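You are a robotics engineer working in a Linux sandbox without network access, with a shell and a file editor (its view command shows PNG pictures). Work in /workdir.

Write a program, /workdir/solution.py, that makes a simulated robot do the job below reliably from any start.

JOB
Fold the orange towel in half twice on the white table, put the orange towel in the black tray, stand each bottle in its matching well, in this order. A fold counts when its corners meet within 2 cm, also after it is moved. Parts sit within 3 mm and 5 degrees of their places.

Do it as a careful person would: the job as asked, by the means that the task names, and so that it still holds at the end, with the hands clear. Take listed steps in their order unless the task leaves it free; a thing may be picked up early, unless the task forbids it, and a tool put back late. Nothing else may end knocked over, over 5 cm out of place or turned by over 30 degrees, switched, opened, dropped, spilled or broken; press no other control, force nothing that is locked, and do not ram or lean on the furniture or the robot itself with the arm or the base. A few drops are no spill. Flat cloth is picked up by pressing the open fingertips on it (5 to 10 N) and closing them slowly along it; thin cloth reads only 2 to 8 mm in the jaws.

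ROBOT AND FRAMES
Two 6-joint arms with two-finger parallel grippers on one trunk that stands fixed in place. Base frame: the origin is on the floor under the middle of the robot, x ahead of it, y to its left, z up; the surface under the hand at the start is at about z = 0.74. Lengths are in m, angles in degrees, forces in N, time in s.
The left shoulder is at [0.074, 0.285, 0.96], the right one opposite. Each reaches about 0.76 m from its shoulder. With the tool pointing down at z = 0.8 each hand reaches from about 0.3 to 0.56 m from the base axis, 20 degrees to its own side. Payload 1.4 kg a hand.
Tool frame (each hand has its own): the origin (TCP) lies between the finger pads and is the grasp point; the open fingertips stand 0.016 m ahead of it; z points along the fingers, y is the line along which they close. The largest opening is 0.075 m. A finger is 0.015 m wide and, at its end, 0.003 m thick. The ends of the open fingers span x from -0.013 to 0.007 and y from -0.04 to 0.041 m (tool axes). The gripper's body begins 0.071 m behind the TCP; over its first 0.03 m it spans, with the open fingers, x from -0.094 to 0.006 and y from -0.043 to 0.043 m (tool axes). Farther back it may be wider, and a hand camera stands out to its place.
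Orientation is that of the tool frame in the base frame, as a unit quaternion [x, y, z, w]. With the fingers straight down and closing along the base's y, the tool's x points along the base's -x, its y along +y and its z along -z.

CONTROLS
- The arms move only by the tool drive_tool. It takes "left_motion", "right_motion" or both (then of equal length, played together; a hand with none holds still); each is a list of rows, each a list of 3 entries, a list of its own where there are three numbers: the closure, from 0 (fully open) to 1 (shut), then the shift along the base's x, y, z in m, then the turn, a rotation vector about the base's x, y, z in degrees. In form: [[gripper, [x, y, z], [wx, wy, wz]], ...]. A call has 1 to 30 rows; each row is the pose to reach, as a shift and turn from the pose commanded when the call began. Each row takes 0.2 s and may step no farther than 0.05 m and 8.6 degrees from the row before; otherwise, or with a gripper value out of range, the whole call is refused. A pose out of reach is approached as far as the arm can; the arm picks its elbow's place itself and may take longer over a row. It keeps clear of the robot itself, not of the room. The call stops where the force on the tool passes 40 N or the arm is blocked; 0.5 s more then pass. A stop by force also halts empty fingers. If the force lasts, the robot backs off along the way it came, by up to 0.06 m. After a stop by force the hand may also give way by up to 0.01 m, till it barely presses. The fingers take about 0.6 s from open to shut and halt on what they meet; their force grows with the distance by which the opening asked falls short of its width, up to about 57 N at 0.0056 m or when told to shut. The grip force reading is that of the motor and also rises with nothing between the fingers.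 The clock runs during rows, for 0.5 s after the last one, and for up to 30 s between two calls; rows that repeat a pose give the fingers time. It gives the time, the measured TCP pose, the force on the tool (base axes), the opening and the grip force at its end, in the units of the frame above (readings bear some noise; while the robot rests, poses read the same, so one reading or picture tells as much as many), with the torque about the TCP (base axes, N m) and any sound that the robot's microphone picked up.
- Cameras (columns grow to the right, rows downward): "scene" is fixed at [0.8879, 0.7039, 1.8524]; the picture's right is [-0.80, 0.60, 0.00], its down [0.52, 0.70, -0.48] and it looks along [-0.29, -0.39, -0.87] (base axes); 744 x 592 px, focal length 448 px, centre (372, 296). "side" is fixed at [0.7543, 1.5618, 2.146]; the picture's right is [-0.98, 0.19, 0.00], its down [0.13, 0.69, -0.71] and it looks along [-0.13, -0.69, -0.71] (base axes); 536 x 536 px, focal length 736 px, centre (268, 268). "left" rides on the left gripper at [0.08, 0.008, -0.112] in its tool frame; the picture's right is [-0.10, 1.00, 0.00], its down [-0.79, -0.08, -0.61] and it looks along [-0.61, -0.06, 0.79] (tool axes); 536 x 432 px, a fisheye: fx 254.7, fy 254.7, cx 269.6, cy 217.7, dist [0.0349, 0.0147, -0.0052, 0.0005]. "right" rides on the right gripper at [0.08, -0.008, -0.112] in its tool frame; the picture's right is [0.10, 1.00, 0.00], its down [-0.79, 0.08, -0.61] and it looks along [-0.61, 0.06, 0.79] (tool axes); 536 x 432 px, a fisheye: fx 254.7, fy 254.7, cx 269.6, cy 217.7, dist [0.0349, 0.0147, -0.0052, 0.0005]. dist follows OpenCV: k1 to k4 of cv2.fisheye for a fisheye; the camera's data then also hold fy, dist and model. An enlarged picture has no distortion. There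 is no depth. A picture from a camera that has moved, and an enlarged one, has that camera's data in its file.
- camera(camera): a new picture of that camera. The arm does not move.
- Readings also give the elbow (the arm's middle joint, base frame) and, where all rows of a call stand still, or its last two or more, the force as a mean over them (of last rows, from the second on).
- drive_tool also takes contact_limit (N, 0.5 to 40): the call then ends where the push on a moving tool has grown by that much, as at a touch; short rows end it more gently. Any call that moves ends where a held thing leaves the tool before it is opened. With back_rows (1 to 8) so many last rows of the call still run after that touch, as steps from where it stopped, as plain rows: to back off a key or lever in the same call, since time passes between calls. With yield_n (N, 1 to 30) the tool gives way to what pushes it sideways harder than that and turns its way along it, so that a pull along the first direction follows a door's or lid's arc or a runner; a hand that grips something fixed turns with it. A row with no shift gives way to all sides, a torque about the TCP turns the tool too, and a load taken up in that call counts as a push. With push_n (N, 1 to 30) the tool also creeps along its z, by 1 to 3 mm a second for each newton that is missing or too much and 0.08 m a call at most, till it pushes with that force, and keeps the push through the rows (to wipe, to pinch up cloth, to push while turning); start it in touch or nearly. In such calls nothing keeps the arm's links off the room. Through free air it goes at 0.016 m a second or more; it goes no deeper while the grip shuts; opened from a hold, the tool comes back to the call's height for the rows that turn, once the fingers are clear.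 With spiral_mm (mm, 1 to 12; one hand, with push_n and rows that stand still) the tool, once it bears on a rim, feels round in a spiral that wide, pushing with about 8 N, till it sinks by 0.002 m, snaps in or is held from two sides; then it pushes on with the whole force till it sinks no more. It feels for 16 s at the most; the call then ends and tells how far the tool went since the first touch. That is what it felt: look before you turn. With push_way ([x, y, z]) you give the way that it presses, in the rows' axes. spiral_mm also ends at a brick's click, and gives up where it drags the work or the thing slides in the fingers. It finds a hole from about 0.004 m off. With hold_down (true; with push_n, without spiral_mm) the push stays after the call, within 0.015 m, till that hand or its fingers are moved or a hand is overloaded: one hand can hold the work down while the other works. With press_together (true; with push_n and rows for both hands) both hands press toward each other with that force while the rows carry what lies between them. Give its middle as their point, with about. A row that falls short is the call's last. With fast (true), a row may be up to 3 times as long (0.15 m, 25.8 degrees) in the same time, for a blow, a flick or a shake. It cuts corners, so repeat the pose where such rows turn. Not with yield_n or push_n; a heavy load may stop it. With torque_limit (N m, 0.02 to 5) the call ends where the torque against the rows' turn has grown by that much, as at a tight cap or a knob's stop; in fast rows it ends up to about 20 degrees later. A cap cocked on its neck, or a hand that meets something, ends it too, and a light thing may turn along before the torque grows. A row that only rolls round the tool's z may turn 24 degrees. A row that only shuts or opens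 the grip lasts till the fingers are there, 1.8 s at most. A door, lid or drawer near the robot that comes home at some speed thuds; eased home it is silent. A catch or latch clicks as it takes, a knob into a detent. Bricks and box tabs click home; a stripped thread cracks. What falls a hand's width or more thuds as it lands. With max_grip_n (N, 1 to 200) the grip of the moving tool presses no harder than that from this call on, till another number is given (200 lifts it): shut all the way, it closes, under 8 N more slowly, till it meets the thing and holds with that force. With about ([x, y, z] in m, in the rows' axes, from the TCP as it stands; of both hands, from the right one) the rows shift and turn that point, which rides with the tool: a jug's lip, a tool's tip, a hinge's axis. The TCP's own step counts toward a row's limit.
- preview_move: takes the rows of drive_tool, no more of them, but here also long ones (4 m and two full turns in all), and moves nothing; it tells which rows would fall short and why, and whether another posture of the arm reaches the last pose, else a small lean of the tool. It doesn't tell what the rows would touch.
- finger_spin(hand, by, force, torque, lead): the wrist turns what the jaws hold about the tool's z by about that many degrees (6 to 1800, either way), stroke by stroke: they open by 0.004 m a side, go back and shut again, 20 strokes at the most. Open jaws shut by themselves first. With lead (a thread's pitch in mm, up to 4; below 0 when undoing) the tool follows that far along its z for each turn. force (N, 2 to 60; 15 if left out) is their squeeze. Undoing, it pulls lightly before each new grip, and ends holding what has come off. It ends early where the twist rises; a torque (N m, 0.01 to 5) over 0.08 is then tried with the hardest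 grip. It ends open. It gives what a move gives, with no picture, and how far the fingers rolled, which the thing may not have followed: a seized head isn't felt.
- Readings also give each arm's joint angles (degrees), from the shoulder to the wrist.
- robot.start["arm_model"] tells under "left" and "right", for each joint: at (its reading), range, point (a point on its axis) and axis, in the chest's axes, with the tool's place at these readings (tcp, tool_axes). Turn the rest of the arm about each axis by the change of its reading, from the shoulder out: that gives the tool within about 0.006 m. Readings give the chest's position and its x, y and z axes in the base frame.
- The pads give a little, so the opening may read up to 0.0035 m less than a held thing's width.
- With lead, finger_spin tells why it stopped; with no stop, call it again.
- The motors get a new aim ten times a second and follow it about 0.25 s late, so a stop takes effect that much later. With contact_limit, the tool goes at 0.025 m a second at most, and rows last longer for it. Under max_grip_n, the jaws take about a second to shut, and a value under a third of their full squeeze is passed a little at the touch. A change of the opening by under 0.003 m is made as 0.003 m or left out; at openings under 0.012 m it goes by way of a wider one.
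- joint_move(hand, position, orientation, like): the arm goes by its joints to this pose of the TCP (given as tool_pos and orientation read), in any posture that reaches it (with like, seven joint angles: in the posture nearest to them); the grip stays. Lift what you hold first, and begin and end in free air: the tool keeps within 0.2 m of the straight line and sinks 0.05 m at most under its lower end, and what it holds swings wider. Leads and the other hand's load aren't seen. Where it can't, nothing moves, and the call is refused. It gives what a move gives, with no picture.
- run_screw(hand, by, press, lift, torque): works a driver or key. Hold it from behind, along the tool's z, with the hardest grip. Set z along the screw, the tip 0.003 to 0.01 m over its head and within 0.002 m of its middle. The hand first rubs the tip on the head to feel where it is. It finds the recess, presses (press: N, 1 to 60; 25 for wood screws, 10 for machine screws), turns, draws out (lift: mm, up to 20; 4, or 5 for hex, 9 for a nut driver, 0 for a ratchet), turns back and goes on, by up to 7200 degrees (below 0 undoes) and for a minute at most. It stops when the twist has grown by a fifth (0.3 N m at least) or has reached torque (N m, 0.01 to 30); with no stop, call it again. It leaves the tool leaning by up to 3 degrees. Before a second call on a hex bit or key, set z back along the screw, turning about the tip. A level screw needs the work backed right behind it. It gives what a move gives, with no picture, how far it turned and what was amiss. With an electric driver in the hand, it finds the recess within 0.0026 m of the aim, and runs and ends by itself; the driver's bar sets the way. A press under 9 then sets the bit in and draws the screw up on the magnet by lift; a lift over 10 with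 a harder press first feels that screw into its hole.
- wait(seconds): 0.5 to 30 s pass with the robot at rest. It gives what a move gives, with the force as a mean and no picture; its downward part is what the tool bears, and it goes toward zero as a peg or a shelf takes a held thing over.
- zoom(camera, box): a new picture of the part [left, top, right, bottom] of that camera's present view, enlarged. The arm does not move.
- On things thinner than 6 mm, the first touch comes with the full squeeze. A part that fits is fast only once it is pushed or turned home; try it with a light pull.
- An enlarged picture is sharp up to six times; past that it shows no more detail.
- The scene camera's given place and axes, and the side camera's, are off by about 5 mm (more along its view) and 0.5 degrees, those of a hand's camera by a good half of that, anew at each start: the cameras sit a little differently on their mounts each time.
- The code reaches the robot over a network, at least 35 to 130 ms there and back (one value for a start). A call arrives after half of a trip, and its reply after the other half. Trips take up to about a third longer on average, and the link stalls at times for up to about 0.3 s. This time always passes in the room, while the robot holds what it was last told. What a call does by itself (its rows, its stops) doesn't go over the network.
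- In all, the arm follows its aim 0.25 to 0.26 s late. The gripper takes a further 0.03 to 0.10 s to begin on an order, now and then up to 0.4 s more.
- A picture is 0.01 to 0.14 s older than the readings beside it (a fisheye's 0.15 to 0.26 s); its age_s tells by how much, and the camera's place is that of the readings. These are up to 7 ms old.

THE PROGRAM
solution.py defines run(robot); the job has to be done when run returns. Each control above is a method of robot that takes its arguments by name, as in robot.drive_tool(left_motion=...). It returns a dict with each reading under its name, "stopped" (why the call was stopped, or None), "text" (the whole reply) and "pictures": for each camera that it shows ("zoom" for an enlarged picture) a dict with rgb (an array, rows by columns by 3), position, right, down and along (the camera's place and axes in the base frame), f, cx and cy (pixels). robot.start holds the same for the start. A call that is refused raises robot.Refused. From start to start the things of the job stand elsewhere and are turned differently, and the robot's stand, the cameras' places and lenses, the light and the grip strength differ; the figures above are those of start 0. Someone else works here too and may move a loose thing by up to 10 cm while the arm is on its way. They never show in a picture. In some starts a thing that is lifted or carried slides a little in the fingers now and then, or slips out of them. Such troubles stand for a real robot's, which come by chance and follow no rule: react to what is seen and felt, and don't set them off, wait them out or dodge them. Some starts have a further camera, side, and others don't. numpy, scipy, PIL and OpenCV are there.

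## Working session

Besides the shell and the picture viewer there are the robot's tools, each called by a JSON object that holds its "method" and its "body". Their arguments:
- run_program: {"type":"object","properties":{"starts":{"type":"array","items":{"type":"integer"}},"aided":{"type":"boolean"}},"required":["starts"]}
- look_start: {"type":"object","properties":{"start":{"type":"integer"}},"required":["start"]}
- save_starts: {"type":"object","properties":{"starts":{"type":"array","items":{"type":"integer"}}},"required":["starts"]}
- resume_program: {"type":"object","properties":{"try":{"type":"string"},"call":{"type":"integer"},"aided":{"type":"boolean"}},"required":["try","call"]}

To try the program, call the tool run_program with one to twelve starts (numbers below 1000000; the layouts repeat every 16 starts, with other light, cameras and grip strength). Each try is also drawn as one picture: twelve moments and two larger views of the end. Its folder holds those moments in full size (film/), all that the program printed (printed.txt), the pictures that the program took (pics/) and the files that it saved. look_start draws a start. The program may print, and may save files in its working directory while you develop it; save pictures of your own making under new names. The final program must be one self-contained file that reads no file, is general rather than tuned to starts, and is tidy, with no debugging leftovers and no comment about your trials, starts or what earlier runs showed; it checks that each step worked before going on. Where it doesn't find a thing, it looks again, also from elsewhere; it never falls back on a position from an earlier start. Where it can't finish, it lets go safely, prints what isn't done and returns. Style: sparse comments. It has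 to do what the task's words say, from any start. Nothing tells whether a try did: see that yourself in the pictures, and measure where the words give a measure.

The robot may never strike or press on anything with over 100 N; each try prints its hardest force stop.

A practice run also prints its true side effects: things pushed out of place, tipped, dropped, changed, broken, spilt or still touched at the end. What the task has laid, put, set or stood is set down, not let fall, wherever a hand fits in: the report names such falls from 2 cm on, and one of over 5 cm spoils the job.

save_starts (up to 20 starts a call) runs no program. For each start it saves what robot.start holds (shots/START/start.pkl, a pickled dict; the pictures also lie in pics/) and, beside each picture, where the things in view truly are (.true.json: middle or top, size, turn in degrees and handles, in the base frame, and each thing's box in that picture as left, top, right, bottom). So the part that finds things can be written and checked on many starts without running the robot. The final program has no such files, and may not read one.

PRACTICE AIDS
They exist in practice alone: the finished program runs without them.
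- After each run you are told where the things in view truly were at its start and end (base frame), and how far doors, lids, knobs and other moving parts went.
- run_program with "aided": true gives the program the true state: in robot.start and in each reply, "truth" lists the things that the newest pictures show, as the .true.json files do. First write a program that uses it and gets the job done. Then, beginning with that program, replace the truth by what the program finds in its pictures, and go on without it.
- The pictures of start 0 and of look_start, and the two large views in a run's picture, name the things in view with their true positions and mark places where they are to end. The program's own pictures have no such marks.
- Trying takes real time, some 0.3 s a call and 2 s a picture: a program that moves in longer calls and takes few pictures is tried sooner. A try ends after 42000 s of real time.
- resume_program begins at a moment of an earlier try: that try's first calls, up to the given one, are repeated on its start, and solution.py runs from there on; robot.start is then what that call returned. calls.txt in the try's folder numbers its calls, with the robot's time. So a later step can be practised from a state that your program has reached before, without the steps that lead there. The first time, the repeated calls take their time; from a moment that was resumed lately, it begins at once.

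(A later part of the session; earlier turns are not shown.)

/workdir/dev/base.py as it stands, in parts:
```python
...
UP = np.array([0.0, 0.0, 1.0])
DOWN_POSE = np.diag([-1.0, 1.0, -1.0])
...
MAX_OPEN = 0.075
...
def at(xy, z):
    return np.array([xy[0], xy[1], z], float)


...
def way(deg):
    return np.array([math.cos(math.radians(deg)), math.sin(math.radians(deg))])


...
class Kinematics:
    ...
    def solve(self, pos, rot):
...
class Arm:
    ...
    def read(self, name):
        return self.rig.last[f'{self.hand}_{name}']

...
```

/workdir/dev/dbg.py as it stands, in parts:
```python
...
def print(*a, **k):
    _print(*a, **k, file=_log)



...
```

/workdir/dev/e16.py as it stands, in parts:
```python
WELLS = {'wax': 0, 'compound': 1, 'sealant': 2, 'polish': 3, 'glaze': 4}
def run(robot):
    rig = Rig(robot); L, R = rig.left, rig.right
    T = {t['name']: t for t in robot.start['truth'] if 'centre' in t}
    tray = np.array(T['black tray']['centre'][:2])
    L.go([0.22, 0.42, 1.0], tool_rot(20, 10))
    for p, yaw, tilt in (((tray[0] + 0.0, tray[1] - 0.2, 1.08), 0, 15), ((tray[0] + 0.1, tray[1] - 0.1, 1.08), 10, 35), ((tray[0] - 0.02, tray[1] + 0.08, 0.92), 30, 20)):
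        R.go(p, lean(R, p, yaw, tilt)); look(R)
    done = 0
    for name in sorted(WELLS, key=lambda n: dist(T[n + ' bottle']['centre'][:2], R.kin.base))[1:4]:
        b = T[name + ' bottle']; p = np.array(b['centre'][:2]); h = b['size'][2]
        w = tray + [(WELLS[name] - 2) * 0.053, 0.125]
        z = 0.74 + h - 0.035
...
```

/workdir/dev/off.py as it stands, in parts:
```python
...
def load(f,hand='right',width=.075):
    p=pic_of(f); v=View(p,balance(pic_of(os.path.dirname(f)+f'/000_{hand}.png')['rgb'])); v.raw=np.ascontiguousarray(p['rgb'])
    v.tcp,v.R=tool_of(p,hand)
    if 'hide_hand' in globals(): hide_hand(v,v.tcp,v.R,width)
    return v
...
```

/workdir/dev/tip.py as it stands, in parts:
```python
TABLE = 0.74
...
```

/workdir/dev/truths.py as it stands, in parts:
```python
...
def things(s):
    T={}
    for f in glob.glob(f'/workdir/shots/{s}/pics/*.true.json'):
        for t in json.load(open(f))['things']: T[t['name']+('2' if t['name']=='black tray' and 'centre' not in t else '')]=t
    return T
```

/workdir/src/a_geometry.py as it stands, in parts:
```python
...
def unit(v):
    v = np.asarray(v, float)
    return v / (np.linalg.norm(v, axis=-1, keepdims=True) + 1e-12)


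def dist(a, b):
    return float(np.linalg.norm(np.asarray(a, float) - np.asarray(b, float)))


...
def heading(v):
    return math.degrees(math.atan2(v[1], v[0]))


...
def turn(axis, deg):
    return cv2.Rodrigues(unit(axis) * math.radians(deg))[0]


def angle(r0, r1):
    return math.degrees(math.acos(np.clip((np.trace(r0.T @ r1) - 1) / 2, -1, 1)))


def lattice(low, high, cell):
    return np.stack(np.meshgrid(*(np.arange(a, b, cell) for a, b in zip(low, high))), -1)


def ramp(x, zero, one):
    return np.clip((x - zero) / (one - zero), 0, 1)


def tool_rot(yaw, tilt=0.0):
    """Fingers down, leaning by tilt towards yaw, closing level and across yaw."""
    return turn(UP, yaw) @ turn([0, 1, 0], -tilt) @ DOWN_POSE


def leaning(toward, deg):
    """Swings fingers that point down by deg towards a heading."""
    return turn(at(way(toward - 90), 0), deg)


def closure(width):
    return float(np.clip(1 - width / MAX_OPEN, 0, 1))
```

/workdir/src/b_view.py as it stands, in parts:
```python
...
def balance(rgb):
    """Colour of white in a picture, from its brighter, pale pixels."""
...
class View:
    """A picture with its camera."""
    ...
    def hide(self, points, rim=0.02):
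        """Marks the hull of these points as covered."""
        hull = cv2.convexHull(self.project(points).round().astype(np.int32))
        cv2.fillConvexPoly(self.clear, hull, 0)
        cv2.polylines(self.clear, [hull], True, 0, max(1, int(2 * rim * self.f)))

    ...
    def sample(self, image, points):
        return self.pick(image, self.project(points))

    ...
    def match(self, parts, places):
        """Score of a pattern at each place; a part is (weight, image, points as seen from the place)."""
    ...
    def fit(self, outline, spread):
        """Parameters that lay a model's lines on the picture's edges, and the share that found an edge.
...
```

View /tmp/m.png

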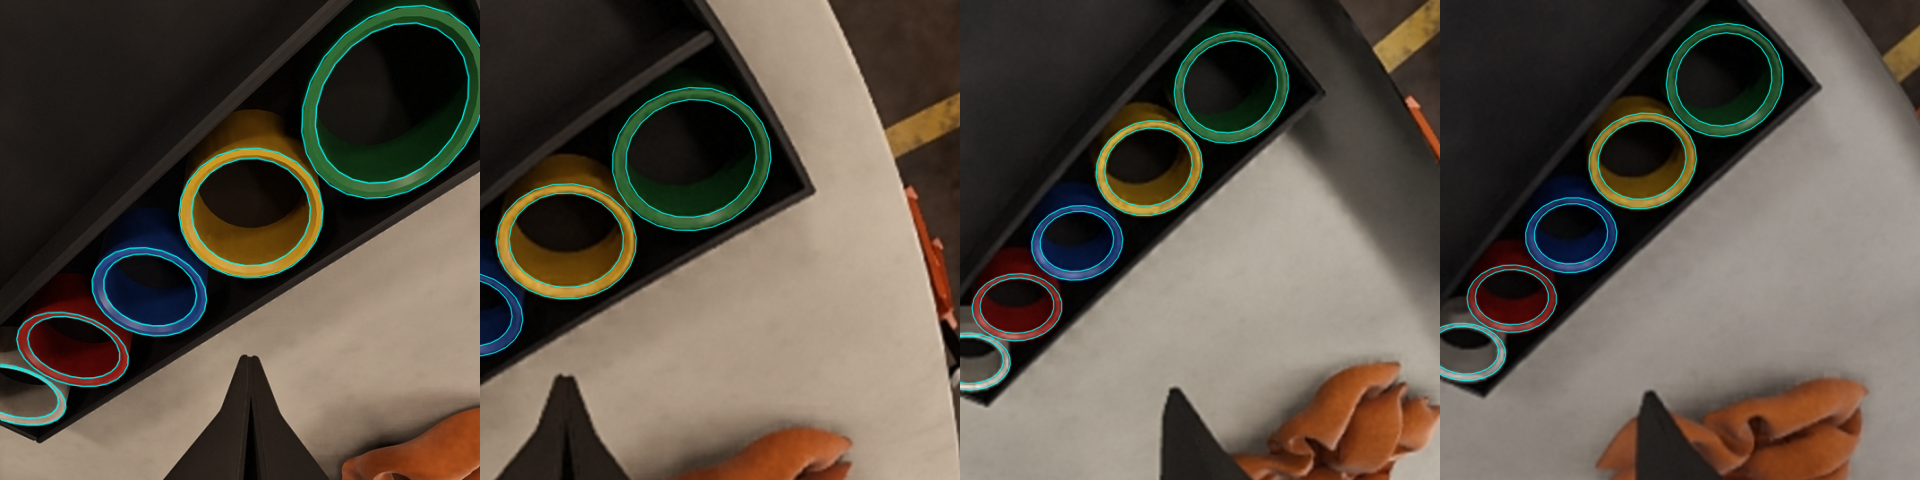

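```bash
cd /workdir; cat > src/c_things.py <<'EOF'
SIZES = {'green': (0.021, 0.09), 'yellow': (0.020, 0.10), 'blue': (0.018, 0.10), 'red': (0.020, 0.11), 'white': (0.021, 0.11)}
CAP_RADIUS, CAP_HEIGHT, NECK = 0.0127, 0.022, 0.034
TRAY_HALF, RIM, TRAY_FLOOR = np.array([0.14, 0.155]), 0.03, 0.004
WELL_PITCH, WELL_ROW, BAY = 0.0536, 0.119, -0.033
SIDE = 0.357


def hide_hand(view, pos, rot, width):
    for side in (1, -1):
        view.hide(pos + ((FINGER + [0, width / 2, 0]) * [1, side, 1]) @ rot.T, 0.03)
    view.hide(pos + np.array([[0.006, y, z] for y in (-0.055, 0.055) for z in (-0.058, -0.08, -0.11, -0.14)]) @ rot.T)


def box_rim(half, count=6):
    ends = half * np.array([[1, 1], [-1, 1], [-1, -1], [1, -1], [1, 1]])
    return np.concatenate([np.linspace(a, b, count, endpoint=False) for a, b in zip(ends, ends[1:])])


class Tray:
    """The tray: its middle at the height of the rim, its turn and the colours of its wells."""

    def __init__(self, middle, yaw, colours=None):
        self.middle, self.rot, self.colours = middle, turn(UP, yaw), colours

    @classmethod
    def find(cls, view, colours=None):
        black = view.tint('black')
        rings = cv2.GaussianBlur(1 - black, (0, 0), 2)
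        places = at(lattice((0.2, -0.36), (0.62, 0.16), 0.007), TABLE + RIM)
        best = (0.0, None, None)
        for yaw in range(-15, 16, 5):
            rot = turn(UP, yaw)
            wells = np.array([[(i - 2) * WELL_PITCH + x, WELL_ROW + y, 0] for i in range(5) for x, y in 0.022 * way(np.arange(0, 360, 90))])
            score = view.match([(1, black, at(box_rim(TRAY_HALF - 0.006), 0) @ rot.T), (0.7, rings, wells @ rot.T),
                                (-1, black, at(box_rim(TRAY_HALF + 0.014), -RIM / 2) @ rot.T)], places)
            best = max(best, (score.max(), places.reshape(-1, 3)[score.argmax()], yaw), key=lambda b: b[0])
        if best[0] < 0.6:
            return None
        tray = cls(best[1], best[2], colours)
        if colours is None:
            tray.refine(view, 0.006)
            circles = [tray.circle(i, 0.023, 0, np.arange(0, 360, 15)) for i in range(5)]
            tints = {name: view.sample(view.tint(name), circles).mean(1) for name in SIZES}
            tray.colours = max(itertools.permutations(SIZES), key=lambda order: sum(tints[n][i] for i, n in enumerate(order)))
            if sorted(tints[n][i] for i, n in enumerate(tray.colours))[1] < 0.25:
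                return None
        return tray if tray.refine(view, 0.005) else None

    def place(self, x, y, z=0.0):
        return self.middle + self.rot @ [x, y, z]

    def well(self, colour):
        return self.place((self.colours.index(colour) - 2) * WELL_PITCH, WELL_ROW)

    def circle(self, i, radius, z, angles):
        return self.place((i - 2) * WELL_PITCH, WELL_ROW) + at(radius * way(angles), z) @ self.rot.T

    def outline(self, colours=None):
        angles, lines = np.linspace(0, 360, 25), []
        for i in range(5):
            if colours is None or self.colours[i] in colours:
                radius = SIZES[self.colours[i]][0] if self.colours else 0.02
                lines += [(self.circle(i, radius + 0.0053, 0, angles), 1), (self.circle(i, radius + 0.001, -0.002, -angles), 1)]
        return lines

    def refine(self, view, spread):
        lines, pivot = self.outline(), self.place(0, WELL_ROW)
        spin = lambda x: cv2.Rodrigues(x[3:])[0]
        x, found = view.fit(lambda x: [((p - pivot) @ spin(x).T + pivot + x[:3], s) for p, s in lines],
                            [spread, spread, min(spread, 0.005), 0.006, 0.006, 4 * spread])
        if found > 0.7:
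            self.rot = turn(UP, heading(spin(x) @ self.rot[:, 0]))
            self.middle = pivot + x[:3] - self.rot @ [0, WELL_ROW, 0]
        return found > 0.7

    def gap(self, points):
        """Level distance of points from the tray, below zero within it."""
        return (np.abs((at(points, 0) - self.middle) @ self.rot[:, :2]) - TRAY_HALF).max(-1)


class Bottle:
    """A bottle: the middle of its foot and the way from there to its cap."""

    def __init__(self, colour, foot=None, axis=UP):
        self.colour, self.foot, self.axis = colour, foot, axis
        self.radius, self.height = SIZES[colour]

    @property
    def upright(self):
        return self.axis[2] > 0.9

    def point(self, height):
        return self.foot + self.axis * height

    @staticmethod
    def around(view, foot, axis, radius, heights, angles):
        """Points round the axis, angles counting from the side that faces the camera."""
        rel = view.pos - foot
        front = unit(rel - (rel @ axis)[..., None] * axis)[..., None, :]
        heights, angles = (a.reshape(-1, 1) for a in np.broadcast_arrays(np.array(heights), np.radians(angles)))
        return heights * axis + radius * (np.cos(angles) * front + np.sin(angles) * np.cross(axis, front))

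    def hull(self, view):
        angles = np.arange(0, 360, 30)
        return self.foot + np.concatenate([self.around(view, self.foot, self.axis, r, z, angles) for r, z in
                                           ((self.radius, 0), (self.radius, self.height - NECK), (CAP_RADIUS, self.height))])

    def outline(self, view, foot, axis, sunk=0.0):
        rel = view.pos - foot
        away = np.linalg.norm(np.cross(rel, axis))
        body, cap = (math.degrees(math.acos(min(0.9, r / away))) for r in (self.radius, CAP_RADIUS))
        r, top, neck, span = self.radius, self.height, self.height - CAP_HEIGHT, np.linspace
        shaft = span(sunk + 0.003, top - NECK - 0.002, 9)
        lines = [(r, shaft, body, 0), (r, shaft, -body, 0), (r, top - NECK, span(-body, body, 7), 0),
                 (CAP_RADIUS, span(neck, top, 6), cap, -1), (CAP_RADIUS, span(top, neck, 6), -cap, -1),
                 (CAP_RADIUS, top, span(cap, 360 - cap if rel @ axis > top else -cap, 11), -1),
                 (CAP_RADIUS, neck, span(-cap, cap, 9), -1)]
        if not sunk:
            lines.append((r, 0, span(-body, body if rel @ axis > 0 else body - 360, 13), 0))
        return [(foot + self.around(view, foot, axis, *line[:3]), line[3]) for line in lines]

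    def score(self, view, feet, axis):
        """How much the picture looks like this bottle with its foot at each of these places."""
        black, tint = view.tint('black'), view.tint(self.colour)
        ring = lambda *args: self.around(view, feet, axis, *args)
        shaft, top = np.linspace(0.008, self.height - NECK, 4)[:, None], self.height
        parts = [(1, tint, ring(self.radius, shaft, [-45, 0, 45])),
                 (1, black, ring(CAP_RADIUS * 0.7, [[top - 0.014], [top - 0.003]], [-80, 0, 80])),
                 (-0.8, black, ring(CAP_RADIUS * 1.6, [top - 0.012, top - 0.012, top + 0.008, top + 0.008], [90, -90, 150, -150]))]
        if self.colour == 'white':
            return view.match(parts, feet) - 0.1
        return view.match(parts + [(-0.5, tint, ring(self.radius * 1.4, shaft, [-90, 90]))], feet)

    def search(self, view, places, axes=(UP,)):
        """The best match among these places, and its score."""
        best = (-1.0, None)
        for axis in axes:
            feet = places.reshape(-1, 3) + UP * self.radius * (1 - axis[2]) - at(axis, 0) * self.height / 2
            score = self.score(view, feet, axis)
            best = max(best, (score.max(), Bottle(self.colour, feet[score.argmax()], axis)), key=lambda b: b[0])
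        return best

    def refine(self, view, spread=0.005, lean=0.02, sunk=0.0):
        """Fits the outline to the picture and gives the share of it that was found."""
        across = unit(np.cross(self.axis, view.pos - self.foot))
        middle = self.point(self.height / 2)

        def pose(x):
            axis = unit(self.axis + x[3] * across + x[4] * np.cross(self.axis, across))
            return middle + x[:3] - axis * self.height / 2, axis

        x, found = view.fit(lambda x: self.outline(view, *pose(x), sunk), [spread, spread, min(spread, 0.005), lean, lean])
        if found > 0.5:
            self.foot, self.axis = pose(x)
        return found

    def gap(self, points):
        """Distance of points from the bottle's surface."""
        rel = points - self.foot
        along = rel @ self.axis
        out = np.linalg.norm(rel - along[..., None] * self.axis, axis=-1)
        gaps = [np.hypot(np.maximum(out - r, 0), np.maximum(np.maximum(along - top, -along), 0)) + np.minimum(np.maximum(out - r, along - top), 0)
                for r, top in ((self.radius, self.height - NECK + 0.004), (CAP_RADIUS, self.height))]
        return np.minimum(*gaps)


EOF
cat > /tmp/t.py <<'EOF'
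exec(open('/workdir/dev/off.py').read())
sys.path.insert(0,'dev'); from truths import things
N={'white':'glaze','red':'polish','blue':'sealant','yellow':'compound','green':'wax'}
for s in sorted(int(d) for d in os.listdir('shots'))[:24]:
    T=things(s); out=f'{s:3d} '
    for cam in ('left','right'):
        v=load(f'shots/{s}/pics/000_{cam}.png',cam); t=time.time(); tr=Tray.find(v)
        out+=cam[0]+(' none                 ' if tr is None else ' %s %s %4.1f '%(''.join(c[0] for c in tr.colours),(1000*(tr.middle-at(T['black tray']['centre'],.77))).round().astype(int),heading(tr.rot[:,0])))
    for c in SIZES:
        sc,b=Bottle(c).search(v,at(lattice((.12,-.62),(.85,.0),.006),TABLE)); q=b.refine(v)
        tt=np.array(T[N[c]+' bottle']['centre']); vis=v.sample(v.clear,np.array([at(tt,z) for z in (.75,.79,.83)])).mean()
        out+=f'| {c[0]} {sc:.1f} {q:.1f} {1000*dist(b.foot[:2],tt[:2]):3.0f} v{vis:.1f}'
    print(out)
print(time.time()-t)
EOF
python3 /tmp/t.py
```

```text
  0 l none                 r none                 | g 1.0 1.0 294 v0.0| y 1.6 1.0  15 v1.0| b 1.0 0.9 416 v0.3| r 1.9 1.0  13 v1.0| w 1.9 1.0   8 v1.0
  1 l gybrw [-4 -5  5] -0.2 r gybrw [ -4 -12   1]  1.5 | g 1.0 1.0 242 v0.0| y 1.0 0.7 295 v0.0| b 1.4 1.0   5 v0.3| r 1.9 1.0  12 v1.0| w 1.6 0.9   6 v1.0
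  2 l ybrwg [ 51 -20   6] -0.4 r gybrw [-4  0  0] -0.8 | g 1.6 1.0  16 v1.0| y 1.0 1.0 145 v0.0| b 1.0 1.0 293 v0.0| r 1.9 1.0   5 v1.0| w 1.4 0.6 152 v1.0
  3 l gybrw [10 -9 14]  3.0 r none                 | g 0.8 0.6 454 v0.0| y 1.3 0.9  19 v1.0| b 0.8 0.4 551 v0.0| r 0.8 0.4 282 v0.0| w 1.6 0.3 141 v0.0
  4 l gybrw [-11 -16   7] -0.5 r none                 | g 1.0 1.0 138 v0.3| y 1.8 1.0   9 v1.0| b 0.9 0.7 535 v0.0| r 0.9 0.6 327 v0.3| w 1.6 0.6 237 v0.0
  5 l none                 r none                 | g 1.0 1.0 265 v0.7| y 1.0 1.0 355 v0.0| b 1.0 1.0 438 v0.0| r 1.9 1.0  14 v1.0| w 1.5 0.4 218 v0.0
  6 l gybrw [ -8 -15   3] -2.5 r none                 | g 0.9 0.3 409 v0.0| y 0.9 0.4 273 v0.0| b 1.0 0.3 512 v0.0| r 1.2 0.9  18 v1.0| w 1.5 0.9  24 v1.0
  7 l none                 r gybrw [-1  1  3]  0.6 | g 1.0 1.0 309 v0.0| y 2.0 1.0   6 v1.0| b 1.7 1.0   3 v1.0| r 1.9 1.0   5 v1.0| w 1.9 1.0   2 v1.0
  8 l gybrw [-4 -7  5] -0.7 r none                 | g 1.0 1.0  89 v1.0| y 1.0 1.0 349 v0.0| b 1.0 0.9 200 v0.0| r 1.0 1.0 245 v0.0| w 1.9 1.0  21 v1.0
  9 l gybrw [-10  -9  18] -1.2 r none                 | g 0.9 0.3 667 v0.0| y 1.1 0.6 312 v0.0| b 1.3 1.0  24 v0.7| r 0.9 0.2 570 v0.3| w 1.6 0.7 192 v0.0
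 10 l none                 r gybrw [-21   4  14] -0.5 | g 1.0 1.0 400 v0.0| y 1.9 1.0   6 v1.0| b 2.0 1.0   7 v1.0| r 1.7 1.0   8 v1.0| w 1.6 0.5 334 v0.7
 11 l gybrw [-5  6 -6]  0.2 r none                 | g 1.6 1.0  15 v1.0| y 1.0 1.0 114 v0.0| b 1.4 0.9  16 v1.0| r 1.0 1.0 117 v0.0| w 1.6 1.0  20 v1.0
 12 l none                 r none                 | g 1.0 0.6 372 v0.0| y 1.5 0.9  35 v1.0| b 1.0 0.7 602 v0.0| r 1.0 0.7 411 v0.0| w 1.5 0.6 245 v1.0
 13 l gybrw [-20 -15  -1] -4.5 r none                 | g 1.0 1.0 245 v0.0| y 1.9 1.0  18 v1.0| b 2.0 1.0  18 v1.0| r 1.0 1.0 140 v0.0| w 1.6 0.6 233 v0.0
 14 l gybrw [-3  2 -9] -1.1 r none                 | g 1.0 1.0 321 v0.0| y 1.7 1.0  13 v1.0| b 0.9 1.0 192 v0.0| r 1.6 0.9  12 v0.8| w 1.5 0.6 356 v0.3
 15 l gybrw [  6 -16  14] -0.2 r gybrw [ 7 -3  2] -3.5 | g 1.0 0.9 148 v0.3| y 1.8 1.0  11 v1.0| b 1.0 0.7 488 v0.0| r 1.0 0.9 415 v0.0| w 1.9 1.0  11 v1.0
 18 l none                 r none                 | g 1.3 1.0  18 v0.7| y 1.9 1.0   4 v1.0| b 1.0 1.0 289 v0.5| r 1.9 1.0   7 v1.0| w 1.7 1.0   7 v1.0
 34 l none                 r gybrw [-7 -9 -5] -1.1 | g 1.0 1.0 438 v0.7| y 1.8 1.0  11 v0.7| b 1.0 0.8 368 v0.7| r 1.9 1.0  11 v1.0| w 1.9 1.0  10 v1.0
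 50 l gybrw [ -1 -15   4] -1.2 r none                 | g 1.2 1.0  38 v0.4| y 1.0 1.0 147 v0.0| b 1.0 1.0 297 v0.0| r 1.8 1.0   2 v1.0| w 1.5 0.4 378 v1.0
 66 l none                 r none                 | g 1.3 1.0  28 v0.7| y 0.9 0.8 277 v0.0| b 0.9 0.8 119 v0.0| r 1.8 1.0   4 v1.0| w 1.6 0.4 384 v1.0
 82 l none                 r gybrw [-4 -7 -9] -1.3 | g 1.0 1.0 338 v0.0| y 1.7 1.0  11 v1.0| b 1.4 1.0  16 v0.7| r 1.8 1.0   7 v1.0| w 1.9 1.0   6 v1.0
100 l gybrw [-10 -16  -1] -0.7 r none                 | g 0.9 0.5 271 v0.0| y 0.9 0.7 318 v0.0| b 0.9 0.5 494 v0.0| r 0.9 0.6 323 v0.3| w 1.5 0.7 178 v1.0
101 l none                 r none                 | g 1.0 1.0 275 v0.7| y 1.0 1.0 365 v0.0| b 1.0 1.0 452 v0.0| r 1.8 1.0  14 v1.0| w 1.4 0.3 152 v0.3
103 l none                 r gybrw [ 9 -5  1]  1.4 | g 1.4 1.0   9 v0.7| y 1.0 1.0  78 v0.0| b 1.5 1.0  12 v1.0| r 1.8 1.0  12 v1.0| w 1.8 1.0  10 v1.0
0.47241973876953125
```

```bash
cd /workdir
sed -i 's/for i, n in enumerate(tray.colours))\[1\] < 0.25/for i, n in enumerate(tray.colours))[0] < 0.2/; s/if sorted(tints\[n\]\[i\] for i, n in enumerate(tray.colours))\[0\]/if min(tints[n][i] for i, n in enumerate(tray.colours))/' src/c_things.py
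cat > src/d_arm.py <<'EOF'
class Kinematics:
    """Closed-form reach of one arm, with lengths taken from the arm model."""

    def __init__(self, model, chest):
        p, axes = np.array(model['point']), np.array(model['axis'])
        self.base, self.height = p[0][:2] + chest[:2], p[1][2] + chest[2]
        self.offset = dist(p[1][:2], p[0][:2])
        self.upper, self.fore = dist(p[3], p[1]), dist(p[4], p[3])
        self.kink = model['at'][3] - math.degrees(math.acos(unit(p[3] - p[1]) @ unit(p[4] - p[3])))
        centre = p[6] + axes[6] * ((p[5] - p[6]) @ axes[6])
        self.wrist = dist(centre, p[4])
        self.centre = np.array(model['tool_axes']) @ (centre - np.array(model['tcp']))

    def margin(self, pos, rot):
        """Room left to the nearest limit, in degrees or, for the stretch, millimetres."""
        w = pos + rot @ self.centre
        swing = math.atan2(w[1] - self.base[1], w[0] - self.base[0])
        c, s = math.cos(swing), math.sin(swing)
        x, y, z = (np.array([[c, s, 0], [-s, c, 0], [0, 0, 1]]) @ rot).T
        pitch = math.atan2(z[0], z[2]) % (2 * math.pi)
        out = math.hypot(w[0] - self.base[0], w[1] - self.base[1]) - self.offset - self.wrist * math.sin(pitch)
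        up = w[2] - self.height - self.wrist * math.cos(pitch)
        span = math.hypot(out, up)
        bend = math.acos(max(-1, min(1, (span ** 2 - self.upper ** 2 - self.fore ** 2) / (2 * self.upper * self.fore))))
        shoulder = math.degrees(math.atan2(out, up) - math.atan2(self.fore * math.sin(bend), self.upper + self.fore * math.cos(bend)))
        elbow = math.degrees(bend) + self.kink
        roll = math.atan2(*(v[0] * math.cos(pitch) - v[2] * math.sin(pitch) for v in (y, x)))
        return min(1000 * (self.upper + self.fore - span), 170 - elbow, 88 - abs(math.degrees(pitch) - shoulder - elbow),
                   88 - abs(math.degrees(math.asin(z[1] * 0.999))), 124 - abs(math.degrees(roll)),
                   118 - shoulder, shoulder + 60, 120 - abs(math.degrees(swing)))


def between(a, b, t):
    """A pose between two; the hand turns about the vertical the way that faces away from the robot."""
    first, last = (Rot.from_matrix(pose[1] @ DOWN_POSE).as_euler('YXZ') for pose in (a, b))
    if angle(a[1], b[1]) < 60:
        rot = Rot.from_rotvec(Rot.from_matrix(b[1] @ a[1].T).as_rotvec() * t).as_matrix() @ a[1]
    else:
        rot = Rot.from_euler('YXZ', first + (last - first) * t).as_matrix() @ DOWN_POSE
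    return a[0] + (b[0] - a[0]) * t, rot


class Arm:
    """One arm: keeps the commanded pose, turns paths into rows and looks through the hand's camera."""

    def __init__(self, rig, hand):
        self.rig, self.hand = rig, hand
        start = rig.robot.start
        self.kin = Kinematics(start['arm_model'][hand], np.array(start['chest position']))
        self.aim, self.aim_rot, self.grip = self.pos, self.rot, closure(self.width)
        self.white, self.mount, self.floor = balance(start['pictures'][hand]['rgb']), np.zeros(3), TABLE

    @property
    def pos(self):
        return np.array(self.rig.last[self.hand + '_tool_pos'], float)

    @property
    def rot(self):
        return Rot.from_quat(self.rig.last[self.hand + '_orientation']).as_matrix()

    @property
    def width(self):
        return float(self.rig.last[self.hand + '_width'])

    @property
    def tips(self):
        return self.pos + self.rot @ TIPS

    def radial(self, point):
        return heading(point[:2] - self.kin.base)

    def eased(self, point, rot, need=16, about=TIPS):
        """The pose that puts a point of the tool here, leaned no more than the reach asks for."""
        best = (-1e9, None)
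        for deg in sorted(range(-30, 80, 2), key=abs):
            lean = leaning(self.radial(point), deg) @ rot
            pos = point - lean @ about
            best = max(best, (self.kin.margin(pos, lean) - 0.02 * abs(deg), (pos, lean)), key=lambda b: b[0])
            if best[0] > need:
                break
        return best[1]

    def steps(self, path, step=0.04, count=None):
        """Poses one row apart along a path of (position, rotation)."""
        poses, a = [], (self.aim, self.aim_rot)
        for b in path:
            n = count or max(1, math.ceil(dist(a[0], b[0]) / step - 1e-6), math.ceil(angle(a[1], b[1]) / 8))
            while True:
                leg = [between(a, b, i / n) for i in range(n + 1)]
                if max(angle(u[1], v[1]) for u, v in zip(leg, leg[1:])) <= 8.2:
                    break
                n += 1
            poses, a = poses + leg[1:], b
        return poses

    def follow(self, path, step=0.04, **options):
        return self.rig.play({self: self.steps(path, step)}, **options)

    def shift(self, by, step=0.02, **options):
        return self.follow([(self.aim + by, self.aim_rot)], step, **options)

    def settle(self, pos, within=0.001):
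        """Makes up for the give of the joints."""
        for _ in range(3):
            if dist(pos, self.pos) > within:
                self.shift(pos - self.pos)

    def travel(self, pos, rot, width=None):
        """Goes to a pose by way of a height that is clear of all things."""
        if width is not None:
            self.grip = closure(width)
        a, b = (self.aim, self.aim_rot), (pos, rot)
        if dist(a[0][:2], b[0][:2]) > 0.03 or angle(a[1], b[1]) > 25:
            corners = [a] + [(at(p, max(p[2], TABLE + 0.17 + 0.06 * abs(r[2, 0]))), r) for p, r in (a, b)] + [b]
        else:
            corners = [a, b]
        path = []
        for u, v in zip(corners, corners[1:]):
            n = math.ceil(max(dist(u[0], v[0]) / 0.042, angle(u[1], v[1]) / 7.0) - 1e-3)
            path += [self.eased(*between(u, v, (i + 1) / n), 10, np.zeros(3)) for i in range(n)]
        return self.follow(path[:-1] + [b], 0.048)

    def open(self, width, rows=2, **options):
        self.grip = closure(width)
        return self.rig.play({self: [(self.aim, self.aim_rot)] * rows}, **options)

    def look(self, box=None, rest=True):
        if rest:
            self.rig.wait()
        robot = self.rig.robot
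        pic = robot.zoom(camera=self.hand, box=box)['pictures']['zoom'] if box else robot.camera(camera=self.hand)['pictures'][self.hand]
        view = View(pic, self.white, self.rot @ self.mount)
        hide_hand(view, self.pos, self.rot, self.width)
        return view

    def overlook(self, points):
        """Looks at these points from where the camera best takes them in."""
        middle, best = points.mean(0), (-1e9, None)
        for back, z, tilt, spin in itertools.product(np.arange(-0.05, 0.31, 0.05), (0.93, 0.98, 1.03, 1.08, 1.13),
                                                     range(0, 51, 10), (0, -45, 45)):
            out = self.radial(middle)
            pos, rot = at(middle[:2] - back * way(out), z), leaning(out, tilt) @ tool_rot(out + spin)
            if pos[0] < 0.2 or self.kin.margin(pos, rot) < 14:
                continue
            rays = unit((points - pos) @ rot - [0.08, 0, -0.112])
            ahead = np.degrees(np.arctan2(-rays[:, 0], rays[:, 2]))
            seen = ramp(ahead, -10, -4) * ramp(ahead, np.where(np.abs(rays[:, 1]) < 0.17, 48, 32), 26) * (np.abs(rays[:, 1]) < 0.7)
            eye = pos + rot @ [0.08, 0, -0.112] - middle
            score = seen.mean() - 0.003 * math.degrees(math.acos(unit(eye)[2])) - 0.2 * np.linalg.norm(eye) - 0.0003 * abs(spin)
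            best = max(best, (score, (pos, rot)), key=lambda b: b[0])
        self.travel(*best[1], MAX_OPEN)
        return self.look()

    def calibrate(self):
        """Measures how the camera sits on its mount from the open fingers, seen against the table."""
        view = self.look()
        self.white = balance(np.clip(view.rgb * self.white, 0, 255))
        view.clear[2:-2, 2:-2] = 1
        corners = np.array([[-0.0186, 0.0603], [0.0022, 0.0418], [0.0019, 0.0389], [-0.0074, 0.0388], [-0.0327, 0.0437]])
        edge = at(np.concatenate([np.linspace(a, b, 4, endpoint=False) for a, b in zip(corners, corners[1:])]), TIPS[2])
        pos, rot = self.pos, self.rot
        x, found = view.fit(lambda x: [(pos + (e + at(x, 0)) @ rot.T, -1) for e in (edge[::-1], edge * [1, -1, 1])], [0.003, 0.003])
        LOG('mount', self.hand, 1000 * x, found)
        if found > 0.8:
            self.mount = self.mount - at(x, 0)
        return found > 0.8

    def park(self):
        side = math.copysign(1, self.kin.base[1])
        self.travel(*self.eased(np.array([0.28, 0.42 * side, 0.98]), tool_rot(20 * side)), MAX_OPEN)


class Rig:
    """Both arms and the latest readings."""

    def __init__(self, robot):
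        self.robot, self.last = robot, robot.start
        self.left, self.right = Arm(self, 'left'), Arm(self, 'right')

    def play(self, plans, pressing=False, **options):
        """Runs poses on one or both arms; tells whether they got there."""
        n = max(len(poses) for poses in plans.values())
        for i in range(0, n, 30):
            parts = {arm: (poses + poses[-1:] * n)[i:min(n, i + 30)] for arm, poses in plans.items()}
            self.last = self.robot.drive_tool(**options, **{arm.hand + '_motion': [
                [arm.grip, (pos - arm.aim).tolist(), np.degrees(Rot.from_matrix(rot @ arm.aim_rot.T).as_rotvec()).tolist()]
                for pos, rot in poses] for arm, poses in parts.items()})
            arrived = not self.last['stopped']
            for arm, poses in parts.items():
                arm.aim, arm.aim_rot = poses[-1]
                astray = not pressing and (dist(arm.pos, arm.aim) > 0.014 or angle(arm.rot, arm.aim_rot) > 3.5)
                LOG('call', arm, astray)
                if astray or self.last['stopped']:
                    arm.aim, arm.aim_rot, arrived = arm.pos, arm.rot, False
            if not arrived:
                return False
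        return True

    def together(self, paths, step=0.03, **options):
        """Moves both arms through paths of equally many legs, leg by leg in step."""
        plans, start = {arm: [] for arm in paths}, {arm: (arm.aim, arm.aim_rot) for arm in paths}
        for legs in zip(*paths.values()):
            n = max(len(arm.steps([leg], step)) for arm, leg in zip(paths, legs))
            for arm, leg in zip(paths, legs):
                plans[arm] += arm.steps([leg], count=n)
                arm.aim, arm.aim_rot = leg
        for arm in paths:
            arm.aim, arm.aim_rot = start[arm]
        return self.play(plans, **options)

    def wait(self):
        self.last = self.robot.wait(seconds=0.5)


EOF
cat > /tmp/t.py <<'EOF'
import sys; sys.path.insert(0,'/workdir/dev'); import base
exec(open('/workdir/dev/off.py').read())
LOG=lambda *a:print(*a)
s=pickle.load(open('/workdir/shots/0/start.pkl','rb'))
K0=base.Kinematics(s['arm_model']['left'],np.array(s['chest position'])); K=Kinematics(s['arm_model']['left'],np.array(s['chest position']))
for p,r in (([.4,.2,.8],tool_rot(70,10)),([.3,.5,.9],leaning(0,30)@tool_rot(-70,10)),([.5,.2,1.0],leaning(40,30)@tool_rot(-20,10))):
    print(K0.margin(p,r),K.margin(np.array(p),r),K0.solve(p,r)['roll'])
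print(leaning(0,30)@[0,0,-1], s['arm_model']['left']['range'])
class Rb:
    def __init__(s,st): s.start=st
    def wait(s,**k): return s.start
    def camera(s,**k): return s.start
for i in list(range(12)):
    rig=Rig(Rb(pickle.load(open(f'/workdir/shots/{i}/start.pkl','rb')))); rig.left.calibrate(); rig.right.calibrate()
EOF
python3 /tmp/t.py | paste - - - - | cut -c1-250
```

```text
34.03385450568416 40.03385450568416 -83.96614549431584	0.23798834422464665 6.237988344224647 117.76201165577535	32.99489605357121 32.994896053639565 5.864297936851856	[ 0.5    0.    -0.866] [[-148.0, 173.0], [-88.0, 118.0], [0.0, 0.0], [2.0, 175.0], 
mount left [ 1.3689 -0.0008] 0.26666666666666666	mount right [ 2.6503 -0.5272] 0.4666666666666667	mount left [6.2277 0.5193] 0.5333333333333333	mount right [-0.2796 -6.2656] 0.13333333333333333
mount left [ 5.7596 -1.8791] 0.6666666666666666	mount right [ 1.9991 -3.463 ] 0.13333333333333333	mount left [2.6625 3.0861] 0.6333333333333333	mount right [-2.5378  6.606 ] 0.13333333333333333
mount left [7.6244 3.2222] 0.36666666666666664	mount right [-2.0222  9.6234] 0.3	mount left [5.3928 2.5845] 0.5333333333333333	mount right [-3.1617  4.1978] 0.16666666666666666
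mount left [6.0239 4.2642] 0.5	mount right [-2.138   5.5708] 0.2	mount left [1.7584 2.1642] 0.3333333333333333	mount right [ 5.545  -0.8488] 0.5666666666666667
mount left [4.7381 2.2456] 0.5333333333333333	mount right [-1.317   6.5451] 0.13333333333333333	mount left [8.2496 5.8677] 0.43333333333333335	mount right [0.1031 8.1047] 0.43333333333333335
mount left [-1.4815  0.1611] 0.4666666666666667	mount right [1.6126 7.5289] 0.4	mount left [6.7655 1.9227] 0.5333333333333333	mount right [ 1.8382 -5.3725] 0.1
```

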